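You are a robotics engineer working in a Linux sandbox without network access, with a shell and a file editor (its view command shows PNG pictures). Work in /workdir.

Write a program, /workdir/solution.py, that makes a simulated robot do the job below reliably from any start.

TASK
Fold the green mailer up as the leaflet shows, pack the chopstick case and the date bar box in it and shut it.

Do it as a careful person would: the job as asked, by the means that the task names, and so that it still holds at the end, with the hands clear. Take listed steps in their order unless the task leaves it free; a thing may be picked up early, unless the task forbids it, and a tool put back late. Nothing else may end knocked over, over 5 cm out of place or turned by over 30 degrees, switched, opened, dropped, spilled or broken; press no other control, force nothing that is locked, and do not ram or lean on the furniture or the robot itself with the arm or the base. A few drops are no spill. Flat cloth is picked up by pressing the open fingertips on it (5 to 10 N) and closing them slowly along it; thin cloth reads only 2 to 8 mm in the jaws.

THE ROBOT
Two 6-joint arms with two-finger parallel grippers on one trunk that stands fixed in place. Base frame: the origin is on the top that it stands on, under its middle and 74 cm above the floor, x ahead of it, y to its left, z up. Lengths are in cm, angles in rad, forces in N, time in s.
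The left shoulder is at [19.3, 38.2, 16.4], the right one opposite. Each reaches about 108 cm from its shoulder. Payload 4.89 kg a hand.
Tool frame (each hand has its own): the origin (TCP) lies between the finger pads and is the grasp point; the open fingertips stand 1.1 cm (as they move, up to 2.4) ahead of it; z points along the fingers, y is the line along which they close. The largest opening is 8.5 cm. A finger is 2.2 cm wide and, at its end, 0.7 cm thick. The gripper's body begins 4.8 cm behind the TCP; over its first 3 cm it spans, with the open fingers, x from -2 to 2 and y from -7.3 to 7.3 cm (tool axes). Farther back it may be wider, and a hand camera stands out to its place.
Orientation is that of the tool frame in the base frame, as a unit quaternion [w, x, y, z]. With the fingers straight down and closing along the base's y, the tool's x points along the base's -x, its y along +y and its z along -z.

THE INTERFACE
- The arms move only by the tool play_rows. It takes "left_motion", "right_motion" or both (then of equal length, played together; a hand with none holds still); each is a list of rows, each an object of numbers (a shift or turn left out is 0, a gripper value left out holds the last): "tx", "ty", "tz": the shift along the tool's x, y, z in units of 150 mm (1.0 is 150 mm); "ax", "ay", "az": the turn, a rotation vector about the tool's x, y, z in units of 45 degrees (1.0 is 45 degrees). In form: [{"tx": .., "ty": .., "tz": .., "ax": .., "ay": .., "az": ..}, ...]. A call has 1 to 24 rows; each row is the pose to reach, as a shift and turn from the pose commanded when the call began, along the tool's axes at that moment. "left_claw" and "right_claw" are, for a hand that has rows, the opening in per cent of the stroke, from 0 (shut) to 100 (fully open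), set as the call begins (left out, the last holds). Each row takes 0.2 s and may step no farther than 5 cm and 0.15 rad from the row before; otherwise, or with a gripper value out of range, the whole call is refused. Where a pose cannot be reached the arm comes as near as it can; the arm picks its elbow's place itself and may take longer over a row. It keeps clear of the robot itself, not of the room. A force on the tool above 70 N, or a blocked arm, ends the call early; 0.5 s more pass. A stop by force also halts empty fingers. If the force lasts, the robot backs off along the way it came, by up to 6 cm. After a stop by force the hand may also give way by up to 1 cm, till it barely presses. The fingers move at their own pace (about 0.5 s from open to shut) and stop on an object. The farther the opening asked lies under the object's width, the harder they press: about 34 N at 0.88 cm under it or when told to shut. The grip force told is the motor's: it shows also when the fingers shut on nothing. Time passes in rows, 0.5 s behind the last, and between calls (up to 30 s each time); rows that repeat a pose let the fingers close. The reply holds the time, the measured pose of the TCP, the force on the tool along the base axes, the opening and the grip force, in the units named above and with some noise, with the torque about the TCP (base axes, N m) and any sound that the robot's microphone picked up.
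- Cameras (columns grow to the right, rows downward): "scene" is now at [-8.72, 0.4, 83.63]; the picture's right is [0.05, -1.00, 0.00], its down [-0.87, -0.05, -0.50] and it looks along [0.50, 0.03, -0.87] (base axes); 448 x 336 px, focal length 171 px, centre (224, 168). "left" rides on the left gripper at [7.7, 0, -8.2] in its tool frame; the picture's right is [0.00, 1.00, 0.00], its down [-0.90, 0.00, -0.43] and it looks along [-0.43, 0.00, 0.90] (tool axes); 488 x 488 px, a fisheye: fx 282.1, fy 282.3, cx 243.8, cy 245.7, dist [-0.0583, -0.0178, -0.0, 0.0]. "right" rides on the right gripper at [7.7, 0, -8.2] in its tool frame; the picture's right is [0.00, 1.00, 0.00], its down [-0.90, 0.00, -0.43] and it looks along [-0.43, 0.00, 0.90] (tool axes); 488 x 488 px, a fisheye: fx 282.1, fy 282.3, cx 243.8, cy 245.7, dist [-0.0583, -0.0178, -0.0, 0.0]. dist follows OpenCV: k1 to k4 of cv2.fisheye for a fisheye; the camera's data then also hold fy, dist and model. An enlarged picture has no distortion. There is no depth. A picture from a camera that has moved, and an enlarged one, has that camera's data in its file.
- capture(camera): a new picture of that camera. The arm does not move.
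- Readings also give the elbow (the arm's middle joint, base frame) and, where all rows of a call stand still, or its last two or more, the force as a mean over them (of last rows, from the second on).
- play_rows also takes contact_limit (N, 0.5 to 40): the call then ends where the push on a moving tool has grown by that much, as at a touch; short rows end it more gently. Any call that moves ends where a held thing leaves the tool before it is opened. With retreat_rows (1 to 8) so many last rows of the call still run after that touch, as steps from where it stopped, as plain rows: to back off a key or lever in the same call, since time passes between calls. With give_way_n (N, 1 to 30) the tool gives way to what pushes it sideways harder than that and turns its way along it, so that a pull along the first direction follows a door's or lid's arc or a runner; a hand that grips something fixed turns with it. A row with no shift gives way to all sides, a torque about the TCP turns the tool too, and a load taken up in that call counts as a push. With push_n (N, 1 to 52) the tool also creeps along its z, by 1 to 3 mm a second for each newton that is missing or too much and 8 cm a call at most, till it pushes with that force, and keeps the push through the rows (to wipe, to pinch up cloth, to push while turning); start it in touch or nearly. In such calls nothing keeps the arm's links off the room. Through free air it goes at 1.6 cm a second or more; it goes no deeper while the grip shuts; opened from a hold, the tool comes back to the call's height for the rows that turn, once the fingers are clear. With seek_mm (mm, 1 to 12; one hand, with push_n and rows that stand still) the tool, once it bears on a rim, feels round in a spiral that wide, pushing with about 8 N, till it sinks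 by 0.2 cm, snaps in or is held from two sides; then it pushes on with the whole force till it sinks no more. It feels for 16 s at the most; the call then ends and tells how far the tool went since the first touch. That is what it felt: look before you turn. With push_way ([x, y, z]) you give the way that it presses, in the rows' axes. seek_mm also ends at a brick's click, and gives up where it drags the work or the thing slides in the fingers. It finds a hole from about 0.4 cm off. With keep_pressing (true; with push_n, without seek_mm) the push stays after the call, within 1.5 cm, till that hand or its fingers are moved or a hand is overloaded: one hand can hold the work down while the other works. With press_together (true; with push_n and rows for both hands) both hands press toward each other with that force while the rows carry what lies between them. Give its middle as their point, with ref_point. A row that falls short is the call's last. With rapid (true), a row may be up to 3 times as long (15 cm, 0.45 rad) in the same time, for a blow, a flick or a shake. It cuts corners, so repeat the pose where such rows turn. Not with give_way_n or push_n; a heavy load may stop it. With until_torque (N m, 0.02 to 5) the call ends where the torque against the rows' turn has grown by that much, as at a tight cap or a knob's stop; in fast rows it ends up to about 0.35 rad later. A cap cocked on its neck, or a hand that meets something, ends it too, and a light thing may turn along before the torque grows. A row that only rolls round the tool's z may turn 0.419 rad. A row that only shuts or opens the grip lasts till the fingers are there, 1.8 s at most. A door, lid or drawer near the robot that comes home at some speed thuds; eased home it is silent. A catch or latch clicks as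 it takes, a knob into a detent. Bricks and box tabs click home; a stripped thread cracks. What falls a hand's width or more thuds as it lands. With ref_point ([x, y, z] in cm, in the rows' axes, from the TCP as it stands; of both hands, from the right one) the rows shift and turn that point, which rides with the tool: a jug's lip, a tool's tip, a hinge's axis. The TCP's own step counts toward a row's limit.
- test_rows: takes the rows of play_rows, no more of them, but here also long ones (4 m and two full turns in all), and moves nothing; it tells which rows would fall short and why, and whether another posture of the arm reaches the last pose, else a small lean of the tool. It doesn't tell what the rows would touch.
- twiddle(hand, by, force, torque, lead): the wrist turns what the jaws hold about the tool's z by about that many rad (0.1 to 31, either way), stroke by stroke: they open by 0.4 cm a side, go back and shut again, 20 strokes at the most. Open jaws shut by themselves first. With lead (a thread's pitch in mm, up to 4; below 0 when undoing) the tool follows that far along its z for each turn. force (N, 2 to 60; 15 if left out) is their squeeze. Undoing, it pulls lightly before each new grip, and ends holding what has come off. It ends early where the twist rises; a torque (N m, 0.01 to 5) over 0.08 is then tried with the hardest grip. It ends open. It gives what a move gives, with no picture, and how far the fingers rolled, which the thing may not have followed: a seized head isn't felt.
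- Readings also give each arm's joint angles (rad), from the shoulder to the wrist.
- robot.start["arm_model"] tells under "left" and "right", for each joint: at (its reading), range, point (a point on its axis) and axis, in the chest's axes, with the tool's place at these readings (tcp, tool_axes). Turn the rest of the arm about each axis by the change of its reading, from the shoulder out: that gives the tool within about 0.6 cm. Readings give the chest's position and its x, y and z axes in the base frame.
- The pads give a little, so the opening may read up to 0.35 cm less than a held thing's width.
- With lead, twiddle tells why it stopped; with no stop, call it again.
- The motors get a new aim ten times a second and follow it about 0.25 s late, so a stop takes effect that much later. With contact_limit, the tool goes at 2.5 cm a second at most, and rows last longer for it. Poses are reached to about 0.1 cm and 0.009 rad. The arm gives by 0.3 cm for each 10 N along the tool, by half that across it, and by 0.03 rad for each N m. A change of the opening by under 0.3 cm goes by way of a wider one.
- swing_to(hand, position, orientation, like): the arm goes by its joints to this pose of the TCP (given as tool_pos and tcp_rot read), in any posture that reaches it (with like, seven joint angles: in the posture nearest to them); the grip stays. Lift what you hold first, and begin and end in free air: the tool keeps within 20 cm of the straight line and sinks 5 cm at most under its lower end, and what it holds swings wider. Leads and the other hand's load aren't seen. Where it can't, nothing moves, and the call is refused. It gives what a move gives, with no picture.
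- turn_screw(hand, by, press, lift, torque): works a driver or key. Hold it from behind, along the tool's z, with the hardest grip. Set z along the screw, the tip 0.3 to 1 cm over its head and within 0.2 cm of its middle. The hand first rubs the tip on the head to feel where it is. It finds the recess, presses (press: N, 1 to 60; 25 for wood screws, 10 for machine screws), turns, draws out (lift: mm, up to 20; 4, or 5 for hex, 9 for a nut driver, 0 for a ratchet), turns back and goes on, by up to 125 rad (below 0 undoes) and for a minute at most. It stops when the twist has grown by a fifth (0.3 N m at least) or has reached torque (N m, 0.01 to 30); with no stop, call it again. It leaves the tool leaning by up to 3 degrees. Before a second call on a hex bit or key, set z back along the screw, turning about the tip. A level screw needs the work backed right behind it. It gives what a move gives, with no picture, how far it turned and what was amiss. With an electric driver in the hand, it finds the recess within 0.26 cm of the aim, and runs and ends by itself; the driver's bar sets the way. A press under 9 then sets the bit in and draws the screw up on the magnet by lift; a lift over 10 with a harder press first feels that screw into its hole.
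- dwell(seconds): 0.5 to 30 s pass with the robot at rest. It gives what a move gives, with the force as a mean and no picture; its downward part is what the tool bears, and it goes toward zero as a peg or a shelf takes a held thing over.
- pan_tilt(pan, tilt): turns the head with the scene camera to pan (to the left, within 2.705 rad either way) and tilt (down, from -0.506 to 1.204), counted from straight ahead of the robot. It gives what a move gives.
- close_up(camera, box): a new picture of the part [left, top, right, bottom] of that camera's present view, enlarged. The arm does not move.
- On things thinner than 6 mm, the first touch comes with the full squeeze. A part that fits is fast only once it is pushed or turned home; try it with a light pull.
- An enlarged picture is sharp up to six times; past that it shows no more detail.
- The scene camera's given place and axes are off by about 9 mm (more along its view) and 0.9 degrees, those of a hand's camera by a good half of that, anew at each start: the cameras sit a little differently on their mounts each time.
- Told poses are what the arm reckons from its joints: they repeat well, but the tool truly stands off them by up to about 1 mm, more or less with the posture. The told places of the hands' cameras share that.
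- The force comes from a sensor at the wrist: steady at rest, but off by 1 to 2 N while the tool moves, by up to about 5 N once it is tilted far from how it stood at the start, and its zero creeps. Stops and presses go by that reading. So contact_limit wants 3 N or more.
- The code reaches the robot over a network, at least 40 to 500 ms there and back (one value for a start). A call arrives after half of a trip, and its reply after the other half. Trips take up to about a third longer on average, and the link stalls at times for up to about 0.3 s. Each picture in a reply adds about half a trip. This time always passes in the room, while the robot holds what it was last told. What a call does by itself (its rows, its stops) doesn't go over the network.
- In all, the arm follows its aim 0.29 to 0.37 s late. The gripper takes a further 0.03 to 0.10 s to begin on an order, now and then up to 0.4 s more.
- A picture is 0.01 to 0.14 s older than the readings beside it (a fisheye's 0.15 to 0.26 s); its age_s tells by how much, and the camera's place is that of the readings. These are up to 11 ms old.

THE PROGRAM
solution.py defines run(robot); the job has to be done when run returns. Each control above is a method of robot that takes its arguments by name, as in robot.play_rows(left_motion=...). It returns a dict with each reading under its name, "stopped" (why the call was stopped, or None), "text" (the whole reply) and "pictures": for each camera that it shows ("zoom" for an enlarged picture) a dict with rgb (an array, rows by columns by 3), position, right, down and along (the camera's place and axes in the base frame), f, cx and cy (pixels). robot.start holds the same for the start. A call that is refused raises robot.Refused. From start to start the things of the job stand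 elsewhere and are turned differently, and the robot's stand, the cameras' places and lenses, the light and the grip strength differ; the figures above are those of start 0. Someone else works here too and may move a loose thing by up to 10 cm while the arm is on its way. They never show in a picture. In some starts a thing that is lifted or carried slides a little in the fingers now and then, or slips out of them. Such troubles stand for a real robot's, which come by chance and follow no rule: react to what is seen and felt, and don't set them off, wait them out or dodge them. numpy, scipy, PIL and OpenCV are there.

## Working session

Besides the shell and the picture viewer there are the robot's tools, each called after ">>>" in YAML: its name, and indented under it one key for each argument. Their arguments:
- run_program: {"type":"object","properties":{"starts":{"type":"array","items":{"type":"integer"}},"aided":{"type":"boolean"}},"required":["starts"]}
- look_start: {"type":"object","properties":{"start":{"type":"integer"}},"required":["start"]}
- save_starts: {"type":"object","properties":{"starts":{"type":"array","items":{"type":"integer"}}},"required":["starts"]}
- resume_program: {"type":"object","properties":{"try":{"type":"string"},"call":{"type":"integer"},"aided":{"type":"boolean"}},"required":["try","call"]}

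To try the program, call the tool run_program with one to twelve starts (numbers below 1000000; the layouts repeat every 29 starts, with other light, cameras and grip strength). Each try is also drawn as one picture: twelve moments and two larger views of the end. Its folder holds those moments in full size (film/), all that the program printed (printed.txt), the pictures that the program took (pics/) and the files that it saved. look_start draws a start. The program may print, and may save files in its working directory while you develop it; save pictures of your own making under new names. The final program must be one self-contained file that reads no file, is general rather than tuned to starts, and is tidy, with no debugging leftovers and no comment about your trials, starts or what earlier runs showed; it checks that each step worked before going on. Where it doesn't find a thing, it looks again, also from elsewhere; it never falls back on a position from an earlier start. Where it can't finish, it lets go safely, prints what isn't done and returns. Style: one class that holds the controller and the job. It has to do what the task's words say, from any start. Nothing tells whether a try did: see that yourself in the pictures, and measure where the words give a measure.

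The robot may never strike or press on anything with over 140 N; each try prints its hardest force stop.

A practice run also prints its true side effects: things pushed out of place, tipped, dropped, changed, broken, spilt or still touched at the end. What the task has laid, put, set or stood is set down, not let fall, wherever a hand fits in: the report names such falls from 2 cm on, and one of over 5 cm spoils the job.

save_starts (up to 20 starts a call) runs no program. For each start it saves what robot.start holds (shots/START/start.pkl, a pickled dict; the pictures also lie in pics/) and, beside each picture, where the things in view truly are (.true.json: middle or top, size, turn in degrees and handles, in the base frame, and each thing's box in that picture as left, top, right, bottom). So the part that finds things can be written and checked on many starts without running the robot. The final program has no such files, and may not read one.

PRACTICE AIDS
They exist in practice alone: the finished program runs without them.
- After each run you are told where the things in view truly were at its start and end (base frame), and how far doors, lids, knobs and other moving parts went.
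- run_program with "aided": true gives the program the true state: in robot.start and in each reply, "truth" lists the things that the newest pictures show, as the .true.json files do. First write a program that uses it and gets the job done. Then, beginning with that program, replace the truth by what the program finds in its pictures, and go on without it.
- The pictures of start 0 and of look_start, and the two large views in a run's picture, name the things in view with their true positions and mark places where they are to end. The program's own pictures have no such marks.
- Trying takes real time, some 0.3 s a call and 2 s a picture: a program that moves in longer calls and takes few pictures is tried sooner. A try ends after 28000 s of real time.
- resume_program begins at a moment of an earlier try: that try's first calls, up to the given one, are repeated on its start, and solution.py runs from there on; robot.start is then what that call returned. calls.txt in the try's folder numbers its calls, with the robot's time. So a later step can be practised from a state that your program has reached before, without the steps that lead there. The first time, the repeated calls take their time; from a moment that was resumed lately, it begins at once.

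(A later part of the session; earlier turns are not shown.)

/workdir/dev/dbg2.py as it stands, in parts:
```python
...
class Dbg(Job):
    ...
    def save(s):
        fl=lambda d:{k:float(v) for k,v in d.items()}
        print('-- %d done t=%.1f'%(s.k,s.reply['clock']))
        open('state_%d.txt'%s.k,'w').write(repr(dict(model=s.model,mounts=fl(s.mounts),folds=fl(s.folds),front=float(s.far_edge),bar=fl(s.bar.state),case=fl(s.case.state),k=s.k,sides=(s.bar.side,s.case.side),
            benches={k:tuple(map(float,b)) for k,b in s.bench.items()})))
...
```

>>> run_program:
  starts: [1000,1001,1002,1003,1004,1005,1006,1007,1008,1009,1010,1011]

```text
start 1000: the program ran to its end; ended at 796 s after 393 calls; force stops 0; side effects: none; picture: runs/051_start1000/film.png
truly, at the start (base frame, cm): green mailer middle [25.2, -12.0, 0.2], turned 98.0 degrees; chopstick case middle [29.8, -53.3, 1.0], turned 125.0 degrees; green mailer inside top [24.8, -12.0, 0.3], turned 98.0 degrees; date bar box middle [19.4, 31.2, 1.0], turned -180.0 degrees; green mailer right front ear middle [33.0, 2.0, 0.2], turned to -0.0 degrees (shut 90.0, open 0.0); green mailer front wall middle [34.9, -10.7, 0.2], turned to 0.0 degrees (shut 90.0, open 0.0); green mailer left front ear middle [36.5, -23.5, 0.2], turned to -0.0 degrees (shut 90.0, open 0.0)
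truly, at the end (base frame, cm): green mailer right wall top middle [32.1, 10.2, 6.9], turned to 89.8 degrees (shut 90.0, open 0.0); green mailer left wall top middle [30.9, -9.8, 6.9], turned to 90.1 degrees (shut 90.0, open 0.0); green mailer right outer wall middle [32.2, 10.5, 3.5], turned to 89.6 degrees (shut 90.0, open 0.0); green mailer right lid wing middle [31.7, 9.5, 4.1], turned to 88.1 degrees (shut 90.0, open 0.0); green mailer right inner wall middle [32.1, 9.9, 3.6], turned to 90.6 degrees (shut 90.0, open 0.0); green mailer left outer wall middle [30.9, -10.1, 3.5], turned to 89.6 degrees (shut 90.0, open 0.0); green mailer left lid wing middle [30.5, -9.0, 4.1], turned to 88.1 degrees (shut 90.0, open 0.0); green mailer left inner wall middle [30.9, -9.5, 3.6], turned to 90.3 degrees (shut 90.0, open 0.0); green mailer lid middle [31.1, 0.2, 6.6], turned to 94.5 degrees (shut 90.0, open 0.0); green mailer front wall middle [38.0, -0.2, 3.5], turned to 89.3 degrees (shut 90.0, open 0.0); green mailer back wall middle [25.0, 0.6, 3.5], turned to 87.6 degrees (shut 90.0, open 0.0)
truly, parts that move: green mailer right front ear turns from 90 (shut) to 0 (open) degrees: -0 at the start, -9.8 to 160 on the way, 89.5 at the end; green mailer front wall turns from 90 (shut) to 0 (open) degrees: 0 at the start, 0 to 139.7 on the way, 89.3 at the end; green mailer left front ear turns from 90 (shut) to 0 (open) degrees: -0 at the start, -9.8 to 160.1 on the way, 89.5 at the end; green mailer left inner wall turns from 90 (shut) to 0 (open) degrees: 0 at the start, 0 to 154.3 on the way, 90.3 at the end; green mailer left wall top turns from 90 (shut) to 0 (open) degrees: 0 at the start, 0 to 95.4 on the way, 90.1 at the end; green mailer left outer wall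 turns from 90 (shut) to 0 (open) degrees: 0 at the start, -0.1 to 90.4 on the way, 89.6 at the end; green mailer left back ear turns from 90 (shut) to 0 (open) degrees: 0 at the start, 0 to 150.4 on the way, 89.5 at the end; green mailer right inner wall turns from 90 (shut) to 0 (open) degrees: 0 at the start, 0 to 154.2 on the way, 90.6 at the end

start 1001: the program ran to its end; ended at 832 s after 489 calls; force stops 0; side effects: none; picture: runs/051_start1001/film.png
truly, at the start (base frame, cm): green mailer middle [10.0, -17.4, 0.2], turned -99.0 degrees; chopstick case middle [23.6, 12.8, 1.0], turned -168.0 degrees; green mailer inside top [10.4, -17.4, 0.3], turned -99.0 degrees; date bar box middle [19.9, -43.7, 1.0], turned 68.0 degrees; leaflet middle [53.7, -24.9, 13.3], turned -94.0 degrees; green mailer left lid wing middle [31.1, -8.9, 0.2], turned to 0.0 degrees (shut 90.0, open 0.0); green mailer tuck flap middle [38.3, -21.9, 0.2], turned to -0.0 degrees (shut 90.0, open 0.0); green mailer lid middle [29.1, -20.4, 0.2], turned to -0.0 degrees (shut 90.0, open 0.0); green mailer left back ear middle [21.6, -6.2, 0.2], turned to 0.0 degrees (shut 90.0, open 0.0); green mailer back wall middle [19.7, -18.9, 0.2], turned to -0.0 degrees (shut 90.0, open 0.0); green mailer right lid wing middle [27.4, -32.0, 0.2], turned to 0.0 degrees (shut 90.0, open 0.0); lid middle [57.5, -111.0, 10.7], turned -102.0 degrees; green mailer left wall top middle [12.8, -0.2, 0.2], turned to 0.0 degrees (shut 90.0, open 0.0); green mailer left inner wall middle [13.3, 3.4, 0.2], turned to 0.0 degrees (shut 90.0, open 0.0); green mailer left outer wall middle [12.2, -3.8, 0.2], turned to 0.0 degrees (shut 90.0, open 0.0)
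truly, at the end (base frame, cm): green mailer left wall top middle [29.2, -10.1, 6.9], turned to 89.4 degrees (shut 90.0, open 0.0); green mailer right wall top middle [28.0, 9.9, 6.9], turned to 89.6 degrees (shut 90.0, open 0.0); green mailer left outer wall middle [29.3, -10.5, 3.5], turned to 89.6 degrees (shut 90.0, open 0.0); green mailer left lid wing middle [28.9, -9.4, 4.1], turned to 88.1 degrees (shut 90.0, open 0.0); green mailer left inner wall middle [29.2, -9.8, 3.6], turned to 91.0 degrees (shut 90.0, open 0.0); green mailer right outer wall middle [27.9, 10.2, 3.5], turned to 89.6 degrees (shut 90.0, open 0.0); green mailer right lid wing middle [27.7, 9.1, 4.1], turned to 88.1 degrees (shut 90.0, open 0.0); green mailer right inner wall middle [28.0, 9.5, 3.6], turned to 90.7 degrees (shut 90.0, open 0.0); leaflet middle [53.7, -24.9, 13.3], turned -94.0 degrees; green mailer lid middle [28.3, -0.1, 6.6], turned to 93.7 degrees (shut 90.0, open 0.0); green mailer front wall middle [35.0, 0.3, 3.5], turned to 89.8 degrees (shut 90.0, open 0.0); green mailer tuck flap middle [34.6, 0.3, 3.4], turned to 85.7 degrees (shut 90.0, open 0.0); green mailer back wall middle [22.1, -0.5, 3.5], turned to 88.4 degrees (shut 90.0, open 0.0); mug middle [57.5, 37.0, 4.8], turned -102.0 degrees
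truly, parts that move: green mailer left lid wing turns from 90 (shut) to 0 (open) degrees: 0 at the start, -5.9 to 94.7 on the way, 88.1 at the end; green mailer tuck flap turns from 90 (shut) to 0 (open) degrees: -0 at the start, -1 to 106.6 on the way, 85.7 at the end; green mailer lid turns from 90 (shut) to 0 (open) degrees: -0 at the start, -0.3 to 95.6 on the way, 93.7 at the end; green mailer left back ear turns from 90 (shut) to 0 (open) degrees: 0 at the start, 0 to 158.4 on the way, 89.5 at the end; green mailer back wall turns from 90 (shut) to 0 (open) degrees: -0 at the start, -0 to 125.9 on the way, 88.4 at the end; green mailer right lid wing turns from 90 (shut) to 0 (open) degrees: 0 at the start, -5.9 to 96.6 on the way, 88.1 at the end; green mailer left wall top turns from 90 (shut) to 0 (open) degrees: 0 at the start, 0 to 95.9 on the way, 89.4 at the end; green mailer left inner wall turns from 90 (shut) to 0 (open) degrees: 0 at the start, 0 to 154.2 on the way, 91 at the end

start 1002: the program ran to its end; ended at 821 s after 418 calls; force stops 0; side effects: none; picture: runs/051_start1002/film.png
truly, at the start (base frame, cm): green mailer middle [21.5, 2.3, 0.2], turned 72.0 degrees; chopstick case middle [13.5, -28.6, 1.0], turned -35.0 degrees; green mailer inside top [21.1, 2.4, 0.3], turned 72.0 degrees; date bar box middle [32.9, 35.9, 1.0], turned 33.0 degrees; green mailer right front ear middle [34.7, 11.4, 0.2], turned to -0.0 degrees (shut 90.0, open 0.0); green mailer right inner wall middle [28.1, 22.2, 0.2], turned to 0.0 degrees (shut 90.0, open 0.0); green mailer right wall top middle [27.0, 18.8, 0.2], turned to 0.0 degrees (shut 90.0, open 0.0); green mailer right outer wall middle [25.8, 15.3, 0.2],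 turned to 0.0 degrees (shut 90.0, open 0.0); green mailer front wall middle [30.8, -0.8, 0.2], turned to 0.0 degrees (shut 90.0, open 0.0); green mailer right back ear middle [16.4, 17.5, 0.2], turned to 0.0 degrees (shut 90.0, open 0.0)
truly, at the end (base frame, cm): green mailer right wall top middle [31.1, 10.3, 6.8], turned to 91.2 degrees (shut 90.0, open 0.0); green mailer left wall top middle [29.3, -9.7, 6.8], turned to 91.4 degrees (shut 90.0, open 0.0); green mailer right outer wall middle [31.2, 10.6, 3.5], turned to 89.6 degrees (shut 90.0, open 0.0); green mailer right lid wing middle [31.0, 9.5, 4.1], turned to 88.1 degrees (shut 90.0, open 0.0); green mailer right inner wall middle [31.1, 9.9, 3.5], turned to 89.2 degrees (shut 90.0, open 0.0); green mailer left outer wall middle [29.3, -10.0, 3.5], turned to 89.6 degrees (shut 90.0, open 0.0); green mailer left lid wing middle [29.3, -9.0, 4.1], turned to 88.1 degrees (shut 90.0, open 0.0); green mailer left inner wall middle [29.4, -9.4, 3.5], turned to 89.0 degrees (shut 90.0, open 0.0); green mailer lid middle [30.1, 0.3, 6.6], turned to 91.7 degrees (shut 90.0, open 0.0); green mailer front wall middle [36.7, -0.3, 3.5], turned to 87.5 degrees (shut 90.0, open 0.0); green mailer tuck flap middle [36.3, -0.3, 3.4], turned to 87.8 degrees (shut 90.0, open 0.0); green mailer back wall middle [23.9, 0.9, 3.5], turned to 90.4 degrees (shut 90.0, open 0.0)
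truly, parts that move: green mailer right front ear turns from 90 (shut) to 0 (open) degrees: -0 at the start, -11.9 to 160.6 on the way, 89.6 at the end; green mailer right inner wall turns from 90 (shut) to 0 (open) degrees: 0 at the start, -0.1 to 154.2 on the way, 89.2 at the end; green mailer right wall top turns from 90 (shut) to 0 (open) degrees: 0 at the start, -0.1 to 97 on the way, 91.2 at the end; green mailer right outer wall turns from 90 (shut) to 0 (open) degrees: 0 at the start, -0.1 to 90.5 on the way, 89.6 at the end; green mailer front wall turns from 90 (shut) to 0 (open) degrees: 0 at the start, 0 to 140.7 on the way, 87.5 at the end; green mailer right back ear turns from 90 (shut) to 0 (open) degrees: 0 at the start, 0 to 158.3 on the way, 89.6 at the end; green mailer left front ear turns from 90 (shut) to 0 (open) degrees: -0 at the start, -11.9 to 158.6 on the way, 89.6 at the end; green mailer left inner wall turns from 90 (shut) to 0 (open) degrees: 0 at the start, 0 to 154.2 on the way, 89 at the end
Starting a step again: the panel's edge was not felt

start 1003: the program ran to its end; ended at 757 s after 425 calls; force stops 0; side effects: none; picture: runs/051_start1003/film.png
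truly, at the start (base frame, cm): green mailer middle [28.4, -8.7, 0.2], turned 64.0 degrees; chopstick case middle [18.8, -42.3, 1.0], turned 93.0 degrees; green mailer inside top [28.0, -8.5, 0.3], turned 64.0 degrees; date bar box middle [3.2, 21.0, 1.0], turned -24.0 degrees; green mailer right front ear middle [42.6, -1.3, 0.2], turned to -0.0 degrees (shut 90.0, open 0.0); green mailer right outer wall middle [34.3, 3.7, 0.2], turned to 0.0 degrees (shut 90.0, open 0.0); green mailer right wall top middle [36.0, 7.0, 0.2], turned to 0.0 degrees (shut 90.0, open 0.0); green mailer front wall middle [37.1, -12.9, 0.2], turned to 0.0 degrees (shut 90.0, open 0.0); green mailer right inner wall middle [37.5, 10.2, 0.2], turned to 0.0 degrees (shut 90.0, open 0.0); green mailer right back ear middle [25.3, 7.1, 0.2], turned to 0.0 degrees (shut 90.0, open 0.0); green mailer back wall middle [19.6, -4.4, 0.2], turned to -0.0 degrees (shut 90.0, open 0.0); green mailer left front ear middle [31.4, -24.5, 0.2], turned to -0.0 degrees (shut 90.0, open 0.0); green mailer left outer wall middle [22.4, -21.0, 0.2], turned to 0.0 degrees (shut 90.0, open 0.0); green mailer right lid wing middle [16.0, 10.4, 0.2], turned to 0.0 degrees (shut 90.0, open 0.0); green mailer lid middle [11.0, -0.2, 0.2], turned to -0.0 degrees (shut 90.0, open 0.0); green mailer left back ear middle [14.1, -16.0, 0.2], turned to 0.0 degrees (shut 90.0, open 0.0)
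truly, at the end (base frame, cm): green mailer right wall top middle [37.2, 10.1, 6.9], turned to 90.0 degrees (shut 90.0, open 0.0); green mailer left wall top middle [35.7, -9.9, 6.9], turned to 89.6 degrees (shut 90.0, open 0.0); green mailer right outer wall middle [37.2, 10.4, 3.5], turned to 89.6 degrees (shut 90.0, open 0.0); green mailer right lid wing middle [36.6, 9.4, 4.1], turned to 88.1 degrees (shut 90.0, open 0.0); green mailer right inner wall middle [37.2, 9.8, 3.6], turned to 90.4 degrees (shut 90.0, open 0.0); green mailer left outer wall middle [35.7, -10.2, 3.5], turned to 89.6 degrees (shut 90.0, open 0.0); green mailer left lid wing middle [35.2, -9.1, 4.1], turned to 88.1 degrees (shut 90.0, open 0.0); green mailer left inner wall middle [35.7, -9.6, 3.6], turned to 90.8 degrees (shut 90.0, open 0.0); green mailer lid middle [35.9, 0.1, 6.6], turned to 95.3 degrees (shut 90.0, open 0.0); green mailer front wall middle [42.9, -0.4, 3.5], turned to 88.8 degrees (shut 90.0, open 0.0); green mailer tuck flap middle [42.3, -0.3, 3.4], turned to 83.9 degrees (shut 90.0, open 0.0); green mailer back wall middle [29.9, 0.6, 3.5], turned to 86.8 degrees (shut 90.0, open 0.0)
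truly, parts that move: green mailer right front ear turns from 90 (shut) to 0 (open) degrees: -0 at the start, -11.1 to 159.7 on the way, 89.6 at the end; green mailer right outer wall turns from 90 (shut) to 0 (open) degrees: 0 at the start, -0.1 to 90.5 on the way, 89.6 at the end; green mailer right wall top turns from 90 (shut) to 0 (open) degrees: 0 at the start, -0.1 to 95.1 on the way, 90 at the end; green mailer front wall turns from 90 (shut) to 0 (open) degrees: 0 at the start, 0 to 140.3 on the way, 88.8 at the end; green mailer right inner wall turns from 90 (shut) to 0 (open) degrees: 0 at the start, 0 to 154.2 on the way, 90.4 at the end; green mailer right back ear turns from 90 (shut) to 0 (open) degrees: 0 at the start, 0 to 152.3 on the way, 89.6 at the end; green mailer back wall turns from 90 (shut) to 0 (open) degrees: -0 at the start, -0 to 125.5 on the way, 86.8 at the end; green mailer left front ear turns from 90 (shut) to 0 (open) degrees: -0 at the start, -11.1 to 159.9 on the way, 89.6 at the end

start 1004: the program ran to its end; ended at 887 s after 421 calls; force stops 0; side effects: none; picture: runs/051_start1004/film.png
truly, at the start (base frame, cm): green mailer middle [28.6, -6.3, 0.2], turned 125.0 degrees; chopstick case middle [33.9, -60.1, 1.0], turned 35.0 degrees; green mailer inside top [28.2, -6.5, 0.3], turned 125.0 degrees; date bar box middle [14.2, 24.2, 1.0], turned 177.0 degrees; green mailer front wall middle [36.6, -0.7, 0.2], turned to 0.0 degrees (shut 90.0, open 0.0); green mailer left front ear middle [43.8, -11.4, 0.2], turned to -0.0 degrees (shut 90.0, open 0.0); green mailer right front ear middle [29.1, 9.8, 0.2], turned to -0.0 degrees (shut 90.0, open 0.0); green mailer left outer wall middle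 [36.4, -17.5, 0.2], turned to 0.0 degrees (shut 90.0, open 0.0); green mailer left wall top middle [38.5, -20.6, 0.2], turned to 0.0 degrees (shut 90.0, open 0.0); green mailer left inner wall middle [40.6, -23.5, 0.2], turned to 0.0 degrees (shut 90.0, open 0.0); green mailer right outer wall middle [20.8, 5.0, 0.2], turned to 0.0 degrees (shut 90.0, open 0.0); green mailer right wall top middle [18.7, 8.0, 0.2], turned to 0.0 degrees (shut 90.0, open 0.0); green mailer back wall middle [20.6, -11.9, 0.2], turned to -0.0 degrees (shut 90.0, open 0.0); green mailer left back ear middle [28.0, -22.3, 0.2], turned to 0.0 degrees (shut 90.0, open 0.0); green mailer right inner wall middle [16.6, 11.0, 0.2], turned to 0.0 degrees (shut 90.0, open 0.0); green mailer right back ear middle [13.3, -1.2, 0.2], turned to 0.0 degrees (shut 90.0, open 0.0)
truly, at the end (base frame, cm): green mailer right wall top middle [36.9, 10.0, 6.9], turned to 89.4 degrees (shut 90.0, open 0.0); green mailer left wall top middle [35.9, -10.0, 6.9], turned to 89.7 degrees (shut 90.0, open 0.0); green mailer right outer wall middle [36.9, 10.3, 3.5], turned to 89.6 degrees (shut 90.0, open 0.0); green mailer right lid wing middle [36.6, 9.3, 4.1], turned to 88.1 degrees (shut 90.0, open 0.0); green mailer right inner wall middle [36.9, 9.7, 3.6], turned to 91.0 degrees (shut 90.0, open 0.0); green mailer left outer wall middle [35.9, -10.4, 3.5], turned to 89.6 degrees (shut 90.0, open 0.0); green mailer left lid wing middle [35.7, -9.3, 4.1], turned to 88.1 degrees (shut 90.0, open 0.0); green mailer left inner wall middle [35.9, -9.7, 3.6], turned to 90.7 degrees (shut 90.0, open 0.0); green mailer lid middle [36.1, 0.0, 6.6], turned to 93.0 degrees (shut 90.0, open 0.0); green mailer front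 wall middle [42.8, -0.3, 3.5], turned to 90.2 degrees (shut 90.0, open 0.0); green mailer tuck flap middle [42.4, -0.3, 3.4], turned to 86.5 degrees (shut 90.0, open 0.0); green mailer back wall middle [30.0, 0.3, 3.5], turned to 89.1 degrees (shut 90.0, open 0.0)
truly, parts that move: green mailer front wall turns from 90 (shut) to 0 (open) degrees: 0 at the start, 0 to 139.7 on the way, 90.2 at the end; green mailer left front ear turns from 90 (shut) to 0 (open) degrees: -0 at the start, -9.7 to 158.5 on the way, 89.5 at the end; green mailer right front ear turns from 90 (shut) to 0 (open) degrees: -0 at the start, -9.7 to 160.8 on the way, 89.5 at the end; green mailer left outer wall turns from 90 (shut) to 0 (open) degrees: 0 at the start, -0.1 to 90.4 on the way, 89.6 at the end; green mailer left wall top turns from 90 (shut) to 0 (open) degrees: 0 at the start, 0 to 95.4 on the way, 89.7 at the end; green mailer left inner wall turns from 90 (shut) to 0 (open) degrees: 0 at the start, 0 to 154.2 on the way, 90.7 at the end; green mailer right outer wall turns from 90 (shut) to 0 (open) degrees: 0 at the start, -0.1 to 90.5 on the way, 89.6 at the end; green mailer right wall top turns from 90 (shut) to 0 (open) degrees: 0 at the start, 0 to 95.4 on the way, 89.4 at the end
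Starting a step again: the chopstick case has slipped out of the jaws

start 1005: the program ran to its end; ended at 767 s after 463 calls; force stops 0; side effects: none; picture: runs/051_start1005/film.png
truly, at the start (base frame, cm): green mailer middle [25.3, 6.0, 0.2], turned 96.0 degrees; chopstick case middle [22.1, -34.4, 1.0], turned 121.0 degrees; green mailer inside top [24.9, 6.0, 0.3], turned 96.0 degrees; date bar box middle [6.5, 26.5, 1.0], turned -160.0 degrees; green mailer left front ear middle [36.3, -5.8, 0.2], turned to -0.0 degrees (shut 90.0, open 0.0); green mailer left inner wall middle [27.6, -14.9, 0.2], turned to 0.0 degrees (shut 90.0, open 0.0); green mailer left wall top middle [27.2, -11.3, 0.2], turned to 0.0 degrees (shut 90.0, open 0.0)
truly, at the end (base frame, cm): green mailer right wall top middle [30.7, 10.0, 6.8], turned to 91.2 degrees (shut 90.0, open 0.0); green mailer left wall top middle [29.9, -10.0, 6.8], turned to 91.6 degrees (shut 90.0, open 0.0); green mailer right outer wall middle [30.7, 10.3, 3.5], turned to 89.6 degrees (shut 90.0, open 0.0); green mailer right lid wing middle [30.5, 9.3, 4.1], turned to 88.1 degrees (shut 90.0, open 0.0); green mailer right inner wall middle [30.7, 9.7, 3.5], turned to 89.1 degrees (shut 90.0, open 0.0); green mailer left outer wall middle [29.9, -10.4, 3.5], turned to 89.6 degrees (shut 90.0, open 0.0); green mailer left lid wing middle [29.8, -9.3, 4.1], turned to 88.1 degrees (shut 90.0, open 0.0); green mailer left inner wall middle [29.9, -9.7, 3.5], turned to 88.8 degrees (shut 90.0, open 0.0); green mailer lid middle [30.1, 0.0, 6.6], turned to 92.4 degrees (shut 90.0, open 0.0); green mailer front wall middle [36.7, -0.3, 3.5], turned to 89.5 degrees (shut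 90.0, open 0.0); green mailer tuck flap middle [36.4, -0.2, 3.4], turned to 87.1 degrees (shut 90.0, open 0.0); green mailer back wall middle [23.9, 0.2, 3.5], turned to 89.8 degrees (shut 90.0, open 0.0)
truly, parts that move: green mailer left front ear turns from 90 (shut) to 0 (open) degrees: -0 at the start, -9.8 to 158.1 on the way, 89.6 at the end; green mailer left inner wall turns from 90 (shut) to 0 (open) degrees: 0 at the start, 0 to 154.2 on the way, 88.8 at the end; green mailer left wall top turns from 90 (shut) to 0 (open) degrees: 0 at the start, 0 to 97 on the way, 91.6 at the end; green mailer right front ear turns from 90 (shut) to 0 (open) degrees: -0 at the start, -9.8 to 159.2 on the way, 89.6 at the end; green mailer right inner wall turns from 90 (shut) to 0 (open) degrees: 0 at the start, 0 to 154.2 on the way, 89.1 at the end; green mailer right wall top turns from 90 (shut) to 0 (open) degrees: 0 at the start, 0 to 97 on the way, 91.2 at the end; green mailer right outer wall turns from 90 (shut) to 0 (open) degrees: 0 at the start, -0.1 to 90.5 on the way, 89.6 at the end; green mailer front wall turns from 90 (shut) to 0 (open) degrees: 0 at the start, 0 to 139.7 on the way, 89.5 at the end

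start 1006: the program ran to its end; ended at 793 s after 476 calls; force stops 0; side effects: none; picture: runs/051_start1006/film.png
truly, at the start (base frame, cm): green mailer middle [23.8, 7.0, 0.2], turned 107.0 degrees; chopstick case middle [1.2, -23.1, 1.0], turned -142.0 degrees; green mailer inside top [23.4, 6.9, 0.3], turned 107.0 degrees; date bar box middle [20.3, 39.0, 1.0], turned 98.0 degrees; green mailer left front ear middle [36.7, -2.5, 0.2], turned to -0.0 degrees (shut 90.0, open 0.0); green mailer front wall middle [33.1, 9.8, 0.2], turned to 0.0 degrees (shut 90.0, open 0.0); green mailer left outer wall middle [27.8, -6.1, 0.2], turned to 0.0 degrees (shut 90.0, open 0.0); green mailer left wall top middle [28.9, -9.6, 0.2], turned to 0.0 degrees (shut 90.0, open 0.0); green mailer left inner wall middle [29.9, -13.1, 0.2], turned to 0.0 degrees (shut 90.0, open 0.0); green mailer right front ear middle [29.3, 22.1, 0.2], turned to -0.0 degrees (shut 90.0, open 0.0); green mailer left back ear middle [18.3, -8.1, 0.2], turned to 0.0 degrees (shut 90.0, open 0.0); green mailer back wall middle [14.5, 4.2, 0.2], turned to -0.0 degrees (shut 90.0, open 0.0); green mailer right outer wall middle [19.8, 20.1, 0.2], turned to 0.0 degrees (shut 90.0, open 0.0); green mailer right wall top middle [18.7, 23.7, 0.2], turned to 0.0 degrees (shut 90.0, open 0.0)
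truly, at the end (base frame, cm): green mailer right wall top middle [31.8, 10.3, 6.8], turned to 91.7 degrees (shut 90.0, open 0.0); green mailer left wall top middle [29.9, -9.7, 6.8], turned to 91.7 degrees (shut 90.0, open 0.0); green mailer right outer wall middle [31.8, 10.6, 3.5], turned to 89.6 degrees (shut 90.0, open 0.0); green mailer right lid wing middle [31.6, 9.5, 4.1], turned to 88.1 degrees (shut 90.0, open 0.0); green mailer right inner wall middle [31.8, 9.9, 3.5], turned to 88.7 degrees (shut 90.0, open 0.0); green mailer left outer wall middle [29.8, -10.0, 3.5], turned to 89.6 degrees (shut 90.0, open 0.0); green mailer left lid wing middle [29.8, -8.9, 4.1], turned to 88.1 degrees (shut 90.0, open 0.0); green mailer left inner wall middle [29.9, -9.4, 3.5], turned to 88.7 degrees (shut 90.0, open 0.0); green mailer lid middle [30.7, 0.3, 6.6], turned to 92.2 degrees (shut 90.0, open 0.0); green mailer front wall middle [37.4, -0.3, 3.5], turned to 87.5 degrees (shut 90.0, open 0.0); green mailer tuck flap middle [36.9, -0.3, 3.4], turned to 87.2 degrees (shut 90.0, open 0.0); green mailer back wall middle [24.5, 0.9, 3.5], turned to 89.9 degrees (shut 90.0, open 0.0)
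truly, parts that move: green mailer left front ear turns from 90 (shut) to 0 (open) degrees: -0 at the start, -11.2 to 158 on the way, 89.5 at the end; green mailer front wall turns from 90 (shut) to 0 (open) degrees: 0 at the start, 0 to 140.4 on the way, 87.5 at the end; green mailer left outer wall turns from 90 (shut) to 0 (open) degrees: 0 at the start, -0.1 to 90.5 on the way, 89.6 at the end; green mailer left wall top turns from 90 (shut) to 0 (open) degrees: 0 at the start, 0 to 96.7 on the way, 91.7 at the end; green mailer left inner wall turns from 90 (shut) to 0 (open) degrees: 0 at the start, 0 to 154.2 on the way, 88.7 at the end; green mailer right front ear turns from 90 (shut) to 0 (open) degrees: -0 at the start, -11.2 to 158.4 on the way, 89.5 at the end; green mailer left back ear turns from 90 (shut) to 0 (open) degrees: 0 at the start, 0 to 150.5 on the way, 89.6 at the end; green mailer back wall turns from 90 (shut) to 0 (open) degrees: -0 at the start, -0 to 125 on the way, 89.9 at the end
Starting a step again: the date bar box has slipped out of the jaws
Starting a step again: the chopstick case has slipped out of the jaws

start 1007: the program ran to its end; ended at 690 s after 394 calls; force stops 0; side effects: none; picture: runs/051_start1007/film.png
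truly, at the start (base frame, cm): green mailer middle [26.3, 6.7, 0.2], turned 76.0 degrees; chopstick case middle [3.9, -20.8, 1.0], turned -32.0 degrees; green mailer inside top [25.9, 6.8, 0.3], turned 76.0 degrees; date bar box middle [24.3, 36.4, 1.0], turned -160.0 degrees; green mailer front wall middle [35.7, 4.3, 0.2], turned to 0.0 degrees (shut 90.0, open 0.0); green mailer left front ear middle [32.4, -8.2, 0.2], turned to -0.0 degrees (shut 90.0, open 0.0); green mailer right front ear middle [38.7, 16.8, 0.2], turned to -0.0 degrees (shut 90.0, open 0.0); green mailer left outer wall middle [22.9, -6.6, 0.2], turned to 0.0 degrees (shut 90.0, open 0.0); green mailer left wall top middle [22.0, -10.2, 0.2], turned to 0.0 degrees (shut 90.0, open 0.0); green mailer right outer wall middle [29.6, 20.0, 0.2], turned to 0.0 degrees (shut 90.0, open 0.0); green mailer left inner wall middle [21.1, -13.7, 0.2], turned to 0.0 degrees (shut 90.0, open 0.0); green mailer right wall top middle [30.5, 23.5, 0.2], turned to 0.0 degrees (shut 90.0, open 0.0); green mailer back wall middle [16.8, 9.0, 0.2], turned to -0.0 degrees (shut 90.0, open 0.0); green mailer right inner wall middle [31.4, 27.0, 0.2], turned to 0.0 degrees (shut 90.0, open 0.0); green mailer left back ear middle [13.8, -3.5, 0.2], turned to 0.0 degrees (shut 90.0, open 0.0); green mailer right back ear middle [20.1, 21.5, 0.2], turned to 0.0 degrees (shut 90.0, open 0.0)
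truly, at the end (base frame, cm): green mailer right wall top middle [33.9, 10.3, 6.8], turned to 91.1 degrees (shut 90.0, open 0.0); green mailer left wall top middle [32.1, -9.7, 6.8], turned to 91.2 degrees (shut 90.0, open 0.0); green mailer right outer wall middle [33.9, 10.6, 3.5], turned to 89.6 degrees (shut 90.0, open 0.0); green mailer right lid wing middle [33.7, 9.6, 4.1], turned to 88.1 degrees (shut 90.0, open 0.0); green mailer right inner wall middle [33.9, 10.0, 3.5], turned to 89.2 degrees (shut 90.0, open 0.0); green mailer left outer wall middle [32.0, -10.0, 3.5], turned to 89.6 degrees (shut 90.0, open 0.0); green mailer left lid wing middle [32.0, -8.9, 4.1], turned to 88.1 degrees (shut 90.0, open 0.0); green mailer left inner wall middle [32.1, -9.3, 3.5], turned to 89.2 degrees (shut 90.0, open 0.0); green mailer lid middle [32.8, 0.3, 6.6], turned to 92.3 degrees (shut 90.0, open 0.0); green mailer front wall middle [39.5, -0.3, 3.5], turned to 88.1 degrees (shut 90.0, open 0.0); green mailer tuck flap middle [39.0, -0.2, 3.4], turned to 87.2 degrees (shut 90.0, open 0.0); green mailer back wall middle [26.6, 0.9, 3.5], turned to 89.9 degrees (shut 90.0, open 0.0)
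truly, parts that move: green mailer front wall turns from 90 (shut) to 0 (open) degrees: 0 at the start, 0 to 140.1 on the way, 88.1 at the end; green mailer left front ear turns from 90 (shut) to 0 (open) degrees: -0 at the start, -10.6 to 159 on the way, 89.6 at the end; green mailer right front ear turns from 90 (shut) to 0 (open) degrees: -0 at the start, -10.6 to 159.5 on the way, 89.5 at the end; green mailer left outer wall turns from 90 (shut) to 0 (open) degrees: 0 at the start, -0.1 to 90.5 on the way, 89.6 at the end; green mailer left wall top turns from 90 (shut) to 0 (open) degrees: 0 at the start, 0 to 96.7 on the way, 91.2 at the end; green mailer right outer wall turns from 90 (shut) to 0 (open) degrees: 0 at the start, -0.1 to 90.5 on the way, 89.6 at the end; green mailer left inner wall turns from 90 (shut) to 0 (open) degrees: 0 at the start, 0 to 154.2 on the way, 89.2 at the end; green mailer right wall top turns from 90 (shut) to 0 (open) degrees: 0 at the start, -0.2 to 96.6 on the way, 91.1 at the end

start 1008: the program ran to its end; ended at 788 s after 417 calls; force stops 0; side effects: none; picture: runs/051_start1008/film.png
truly, at the start (base frame, cm): green mailer middle [25.7, -3.5, 0.2], turned 67.0 degrees; chopstick case middle [34.0, -40.0, 1.0], turned -105.0 degrees; green mailer inside top [25.4, -3.3, 0.3], turned 67.0 degrees; date bar box middle [14.2, 26.4, 1.0], turned 20.0 degrees; green mailer right front ear middle [39.6, 4.7, 0.2], turned to -0.0 degrees (shut 90.0, open 0.0); green mailer right inner wall middle [33.8, 15.9, 0.2], turned to 0.0 degrees (shut 90.0, open 0.0); green mailer right wall top middle [32.4, 12.6, 0.2], turned to 0.0 degrees (shut 90.0, open 0.0); green mailer right outer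 wall middle [31.0, 9.2, 0.2], turned to 0.0 degrees (shut 90.0, open 0.0); green mailer front wall middle [34.7, -7.2, 0.2], turned to 0.0 degrees (shut 90.0, open 0.0); green mailer left front ear middle [29.7, -19.0, 0.2], turned to -0.0 degrees (shut 90.0, open 0.0)
truly, at the end (base frame, cm): green mailer right wall top middle [34.6, 10.3, 6.8], turned to 91.0 degrees (shut 90.0, open 0.0); green mailer left wall top middle [33.0, -9.6, 6.8], turned to 91.1 degrees (shut 90.0, open 0.0); green mailer right outer wall middle [34.6, 10.7, 3.5], turned to 89.6 degrees (shut 90.0, open 0.0); green mailer right lid wing middle [34.4, 9.6, 4.1], turned to 88.1 degrees (shut 90.0, open 0.0); green mailer right inner wall middle [34.6, 10.0, 3.5], turned to 89.4 degrees (shut 90.0, open 0.0); green mailer left outer wall middle [33.0, -10.0, 3.5], turned to 89.6 degrees (shut 90.0, open 0.0); green mailer left lid wing middle [32.9, -8.9, 4.1], turned to 88.1 degrees (shut 90.0, open 0.0); green mailer left inner wall middle [33.1, -9.3, 3.5], turned to 89.2 degrees (shut 90.0, open 0.0); green mailer lid middle [33.7, 0.4, 6.6], turned to 92.1 degrees (shut 90.0, open 0.0); green mailer front wall middle [40.3, -0.2, 3.5], turned to 88.2 degrees (shut 90.0, open 0.0); green mailer tuck flap middle [39.9, -0.1, 3.4], turned to 87.4 degrees (shut 90.0, open 0.0); green mailer back wall middle [27.4, 0.9, 3.5], turned to 90.0 degrees (shut 90.0, open 0.0)
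truly, parts that move: green mailer right front ear turns from 90 (shut) to 0 (open) degrees: -0 at the start, -11.1 to 160.3 on the way, 89.5 at the end; green mailer right inner wall turns from 90 (shut) to 0 (open) degrees: 0 at the start, 0 to 154.2 on the way, 89.4 at the end; green mailer right wall top turns from 90 (shut) to 0 (open) degrees: 0 at the start, -0.1 to 97 on the way, 91 at the end; green mailer right outer wall turns from 90 (shut) to 0 (open) degrees: 0 at the start, -0.1 to 90.5 on the way, 89.6 at the end; green mailer front wall turns from 90 (shut) to 0 (open) degrees: 0 at the start, 0 to 140.3 on the way, 88.2 at the end; green mailer left front ear turns from 90 (shut) to 0 (open) degrees: -0 at the start, -11.1 to 158.4 on the way, 89.5 at the end; green mailer left wall top turns from 90 (shut) to 0 (open) degrees: 0 at the start, 0 to 97 on the way, 91.1 at the end; green mailer left inner wall turns from 90 (shut) to 0 (open) degrees: 0 at the start, 0 to 154.2 on the way, 89.2 at the end
Starting a step again: the chopstick case is not in the jaws

start 1009: the program ran to its end; ended at 864 s after 460 calls; force stops 0; side effects: chopstick case was let fall 2 cm into its place; picture: runs/051_start1009/film.png
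truly, at the start (base frame, cm): green mailer middle [11.6, -23.3, 0.2], turned -94.0 degrees; chopstick case middle [20.2, 17.4, 1.0], turned 71.0 degrees; green mailer inside top [12.0, -23.4, 0.3], turned -94.0 degrees; date bar box middle [25.2, -52.0, 1.0], turned 32.0 degrees; leaflet middle [55.1, -20.4, 13.3], turned -89.0 degrees; green mailer tuck flap middle [40.1, -25.4, 0.2], turned to -0.0 degrees (shut 90.0, open 0.0); green mailer left lid wing middle [31.8, -13.1, 0.2], turned to 0.0 degrees (shut 90.0, open 0.0); green mailer lid middle [30.9, -24.7, 0.2], turned to -0.0 degrees (shut 90.0, open 0.0); green mailer left back ear middle [22.1, -11.2, 0.2], turned to 0.0 degrees (shut 90.0, open 0.0); lid middle [57.5, -111.0, 10.7], turned -102.0 degrees; green mailer right lid wing middle [30.1, -36.4, 0.2], turned to 0.0 degrees (shut 90.0, open 0.0); green mailer back wall middle [21.3, -24.0, 0.2], turned to -0.0 degrees (shut 90.0, open 0.0)
truly, at the end (base frame, cm): green mailer left wall top middle [29.3, -10.1, 6.9], turned to 89.8 degrees (shut 90.0, open 0.0); green mailer right wall top middle [28.0, 9.9, 6.9], turned to 89.8 degrees (shut 90.0, open 0.0); green mailer left outer wall middle [29.3, -10.4, 3.5], turned to 89.6 degrees (shut 90.0, open 0.0); green mailer left lid wing middle [28.8, -9.4, 4.1], turned to 88.1 degrees (shut 90.0, open 0.0); green mailer left inner wall middle [29.3, -9.8, 3.6], turned to 90.6 degrees (shut 90.0, open 0.0); green mailer right outer wall middle [28.0, 10.2, 3.5], turned to 89.6 degrees (shut 90.0, open 0.0); green mailer right lid wing middle [27.6, 9.1, 4.1], turned to 88.1 degrees (shut 90.0, open 0.0); green mailer right inner wall middle [28.1, 9.6, 3.6], turned to 90.5 degrees (shut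 90.0, open 0.0); leaflet middle [55.1, -20.4, 13.3], turned -89.0 degrees; green mailer front wall middle [35.1, 0.3, 3.5], turned to 89.2 degrees (shut 90.0, open 0.0); green mailer lid middle [28.2, -0.1, 6.6], turned to 94.8 degrees (shut 90.0, open 0.0); green mailer tuck flap middle [34.6, 0.3, 3.4], turned to 84.4 degrees (shut 90.0, open 0.0); green mailer back wall middle [22.1, -0.5, 3.5], turned to 87.3 degrees (shut 90.0, open 0.0); mug middle [57.5, 37.0, 4.8], turned -102.0 degrees
truly, parts that move: green mailer tuck flap turns from 90 (shut) to 0 (open) degrees: -0 at the start, -0.6 to 105.5 on the way, 84.4 at the end; green mailer left lid wing turns from 90 (shut) to 0 (open) degrees: 0 at the start, -4 to 96.5 on the way, 88.1 at the end; green mailer lid turns from 90 (shut) to 0 (open) degrees: -0 at the start, -0.1 to 96.3 on the way, 94.8 at the end; green mailer left back ear turns from 90 (shut) to 0 (open) degrees: 0 at the start, 0 to 150.1 on the way, 89.6 at the end; green mailer right lid wing turns from 90 (shut) to 0 (open) degrees: 0 at the start, -4 to 95.8 on the way, 88.1 at the end; green mailer back wall turns from 90 (shut) to 0 (open) degrees: -0 at the start, -0.1 to 125.8 on the way, 87.3 at the end; green mailer right back ear turns from 90 (shut) to 0 (open) degrees: 0 at the start, 0 to 152 on the way, 89.5 at the end; green mailer right outer wall turns from 90 (shut) to 0 (open) degrees: 0 at the start, -0.1 to 90.5 on the way, 89.6 at the end

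start 1010: the program ran to its end; ended at 725 s after 408 calls; force stops 0; side effects: none; picture: runs/051_start1010/film.png
truly, at the start (base frame, cm): green mailer middle [24.5, 3.3, 0.2], turned 106.0 degrees; chopstick case middle [18.0, -32.3, 1.0], turned -108.0 degrees; green mailer inside top [24.1, 3.2, 0.3], turned 106.0 degrees; date bar box middle [22.3, 44.1, 1.0], turned 2.0 degrees; green mailer left front ear middle [37.3, -6.3, 0.2], turned to -0.0 degrees (shut 90.0, open 0.0); green mailer left inner wall middle [30.4, -16.9, 0.2], turned to 0.0 degrees (shut 90.0, open 0.0); green mailer left wall top middle [29.4, -13.4, 0.2], turned to 0.0 degrees (shut 90.0, open 0.0); green mailer left outer wall middle [28.3, -9.9, 0.2], turned to 0.0 degrees (shut 90.0, open 0.0); green mailer front wall middle [33.8, 6.0, 0.2], turned to 0.0 degrees (shut 90.0, open 0.0); orange lipstick middle [15.0, 117.0, 3.2], turned 90.0 degrees
truly, at the end (base frame, cm): green mailer right wall top middle [32.5, 10.1, 6.9], turned to 90.6 degrees (shut 90.0, open 0.0); green mailer left wall top middle [30.5, -9.8, 6.9], turned to 90.9 degrees (shut 90.0, open 0.0); green mailer right outer wall middle [32.5, 10.4, 3.5], turned to 89.6 degrees (shut 90.0, open 0.0); green mailer right lid wing middle [32.2, 9.4, 4.1], turned to 88.1 degrees (shut 90.0, open 0.0); green mailer right inner wall middle [32.5, 9.8, 3.5], turned to 89.8 degrees (shut 90.0, open 0.0); green mailer left outer wall middle [30.5, -10.2, 3.5], turned to 89.6 degrees (shut 90.0, open 0.0); green mailer left lid wing middle [30.4, -9.1, 4.1], turned to 88.1 degrees (shut 90.0, open 0.0); green mailer left inner wall middle [30.6, -9.5, 3.5], turned to 89.5 degrees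 (shut 90.0, open 0.0); green mailer lid middle [31.3, 0.1, 6.6], turned to 92.2 degrees (shut 90.0, open 0.0); green mailer front wall middle [38.0, -0.5, 3.5], turned to 88.6 degrees (shut 90.0, open 0.0); green mailer tuck flap middle [37.6, -0.5, 3.4], turned to 87.3 degrees (shut 90.0, open 0.0); green mailer back wall middle [25.1, 0.8, 3.5], turned to 89.9 degrees (shut 90.0, open 0.0)
truly, parts that move: green mailer left front ear turns from 90 (shut) to 0 (open) degrees: -0 at the start, -10.8 to 158.9 on the way, 89.5 at the end; green mailer left inner wall turns from 90 (shut) to 0 (open) degrees: 0 at the start, 0 to 154.2 on the way, 89.5 at the end; green mailer left wall top turns from 90 (shut) to 0 (open) degrees: 0 at the start, -0.1 to 96.7 on the way, 90.9 at the end; green mailer left outer wall turns from 90 (shut) to 0 (open) degrees: 0 at the start, -0.1 to 90.5 on the way, 89.6 at the end; green mailer front wall turns from 90 (shut) to 0 (open) degrees: 0 at the start, 0 to 140.2 on the way, 88.6 at the end; green mailer right front ear turns from 90 (shut) to 0 (open) degrees: -0 at the start, -10.8 to 159.2 on the way, 89.5 at the end; green mailer right inner wall turns from 90 (shut) to 0 (open) degrees: 0 at the start, 0 to 154.2 on the way, 89.8 at the end; green mailer right wall top turns from 90 (shut) to 0 (open) degrees: 0 at the start, -0.1 to 96.7 on the way, 90.6 at the end

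start 1011: the program ran to its end; ended at 864 s after 468 calls; force stops 0; side effects: none; picture: runs/051_start1011/film.png
truly, at the start (base frame, cm): green mailer middle [12.1, 18.0, 0.2], turned -99.0 degrees; chopstick case middle [28.0, 48.7, 1.0], turned 2.0 degrees; green mailer inside top [12.4, 18.0, 0.3], turned -99.0 degrees; date bar box middle [28.9, -9.3, 1.0], turned -10.0 degrees; leaflet middle [54.8, 12.0, 13.3], turned -92.0 degrees; green mailer right lid wing middle [29.4, 3.5, 0.2], turned to 0.0 degrees (shut 90.0, open 0.0); green mailer tuck flap middle [40.3, 13.6, 0.2], turned to -0.0 degrees (shut 90.0, open 0.0); mug middle [57.5, 67.0, 4.8], turned -102.0 degrees; green mailer lid middle [31.2, 15.0, 0.2], turned to -0.0 degrees (shut 90.0, open 0.0); green mailer right back ear middle [19.6, 3.8, 0.2], turned to 0.0 degrees (shut 90.0, open 0.0); green mailer back wall middle [21.7, 16.5, 0.2], turned to -0.0 degrees (shut 90.0, open 0.0); green mailer left lid wing middle [33.1, 26.6, 0.2], turned to 0.0 degrees (shut 90.0, open 0.0); green mailer right outer wall middle [9.9, 4.5, 0.2], turned to 0.0 degrees (shut 90.0, open 0.0); green mailer left back ear middle [23.5, 29.3, 0.2], turned to 0.0 degrees (shut 90.0, open 0.0); green mailer right wall top middle [9.4, 0.9, 0.2], turned to 0.0 degrees (shut 90.0, open 0.0); green mailer right inner wall middle [8.8, -2.7, 0.2], turned to 0.0 degrees (shut 90.0, open 0.0)
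truly, at the end (base frame, cm): green mailer right wall top middle [29.3, 10.2, 6.9], turned to 89.6 degrees (shut 90.0, open 0.0); green mailer left wall top middle [28.0, -9.8, 6.9], turned to 89.6 degrees (shut 90.0, open 0.0); green mailer right outer wall middle [29.3, 10.5, 3.5], turned to 89.6 degrees (shut 90.0, open 0.0); green mailer right lid wing middle [28.8, 9.5, 4.1], turned to 88.1 degrees (shut 90.0, open 0.0); green mailer right inner wall middle [29.3, 9.8, 3.6], turned to 90.8 degrees (shut 90.0, open 0.0); green mailer left outer wall middle [28.0, -10.2, 3.5], turned to 89.6 degrees (shut 90.0, open 0.0); green mailer left lid wing middle [27.6, -9.1, 4.1], turned to 88.1 degrees (shut 90.0, open 0.0); green mailer left inner wall middle [28.0, -9.5, 3.6], turned to 90.8 degrees (shut 90.0, open 0.0); leaflet middle [56.1, 11.8, 13.3], turned -89.0 degrees; green mailer front wall middle [35.1, -0.3, 3.5], turned to 89.0 degrees (shut 90.0, open 0.0); green mailer lid middle [28.2, 0.2, 6.6], turned to 94.5 degrees (shut 90.0, open 0.0); green mailer tuck flap middle [34.6, -0.2, 3.4], turned to 84.8 degrees (shut 90.0, open 0.0); green mailer back wall middle [22.1, 0.6, 3.5], turned to 87.6 degrees (shut 90.0, open 0.0); chocolate bar middle [57.5, -41.0, 0.7], turned -78.0 degrees
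truly, parts that move: green mailer right lid wing turns from 90 (shut) to 0 (open) degrees: 0 at the start, -3.9 to 96.1 on the way, 88.1 at the end; green mailer tuck flap turns from 90 (shut) to 0 (open) degrees: -0 at the start, -0.2 to 105.8 on the way, 84.8 at the end; green mailer lid turns from 90 (shut) to 0 (open) degrees: -0 at the start, -0.3 to 96.3 on the way, 94.5 at the end; green mailer right back ear turns from 90 (shut) to 0 (open) degrees: 0 at the start, 0 to 157.4 on the way, 89.6 at the end; green mailer back wall turns from 90 (shut) to 0 (open) degrees: -0 at the start, -0 to 125.6 on the way, 87.6 at the end; green mailer left lid wing turns from 90 (shut) to 0 (open) degrees: 0 at the start, -3.9 to 95.4 on the way, 88.1 at the end; green mailer right outer wall turns from 90 (shut) to 0 (open) degrees: 0 at the start, -0.1 to 90.5 on the way, 89.6 at the end; green mailer left back ear turns from 90 (shut) to 0 (open) degrees: 0 at the start, 0 to 157.5 on the way, 89.6 at the end
```

```bash
cd /workdir; ls runs/051_start1009 runs/051_start1009/film; ls runs/051_start1009/pics | wc -l; cat runs/051_start1011/printed.txt; head -5 runs/051_start1009/calls.txt | cut -c1-300; cat tmp/mont.py; python3 - <<'E'
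from PIL import Image, ImageDraw
W=Image.new('RGB',(4*430,3*323))
for i in range(12):
    im=Image.open(f'/workdir/runs/051_start{1000+i}/film.png').crop((53,600,586,1000)).resize((430,323))
    ImageDraw.Draw(im).text((4,4),str(1000+i),fill='white'); W.paste(im,(i%4*430,i//4*323))
W.save('/workdir/tmp/m.png')
E
```

```text
runs/051_start1009:
calls.txt
film
film.png
pics
printed.txt
solution.py

runs/051_start1009/film:
00_0s.png
01_26s.png
02_66s.png
03_97s.png
04_143s.png
05_206s.png
06_328s.png
07_452s.png
08_560s.png
09_635s.png
10_768s.png
11_864s.png
206
1 4.6 s play_rows
2 6.0 s pan_tilt
3 9.3 s play_rows
4 9.5 s capture
5 9.7 s capture
import sys, numpy as np
from PIL import Image, ImageDraw
def mont(files, out, cols, scale=1.0, labels=None):
    ims=[Image.open(f).convert('RGB') if isinstance(f,str) else Image.fromarray(f) for f in files]
    ims=[i.resize((int(i.width*scale),int(i.height*scale)),Image.LANCZOS) for i in ims]
    w=max(i.width for i in ims);h=max(i.height for i in ims)
    rows=(len(ims)+cols-1)//cols
    M=Image.new('RGB',(w*cols,h*rows))
    d=ImageDraw.Draw(M)
    for k,i in enumerate(ims):
        M.paste(i,((k%cols)*w,(k//cols)*h))
        d.text(((k%cols)*w+3,(k//cols)*h+3),labels[k] if labels else (files[k][-28:] if isinstance(files[k],str) else str(k)),fill=(255,255,0))
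    M.save(out)
if __name__=='__main__':
    mont(sys.argv[4:],sys.argv[1],int(sys.argv[2]),float(sys.argv[3]))
```

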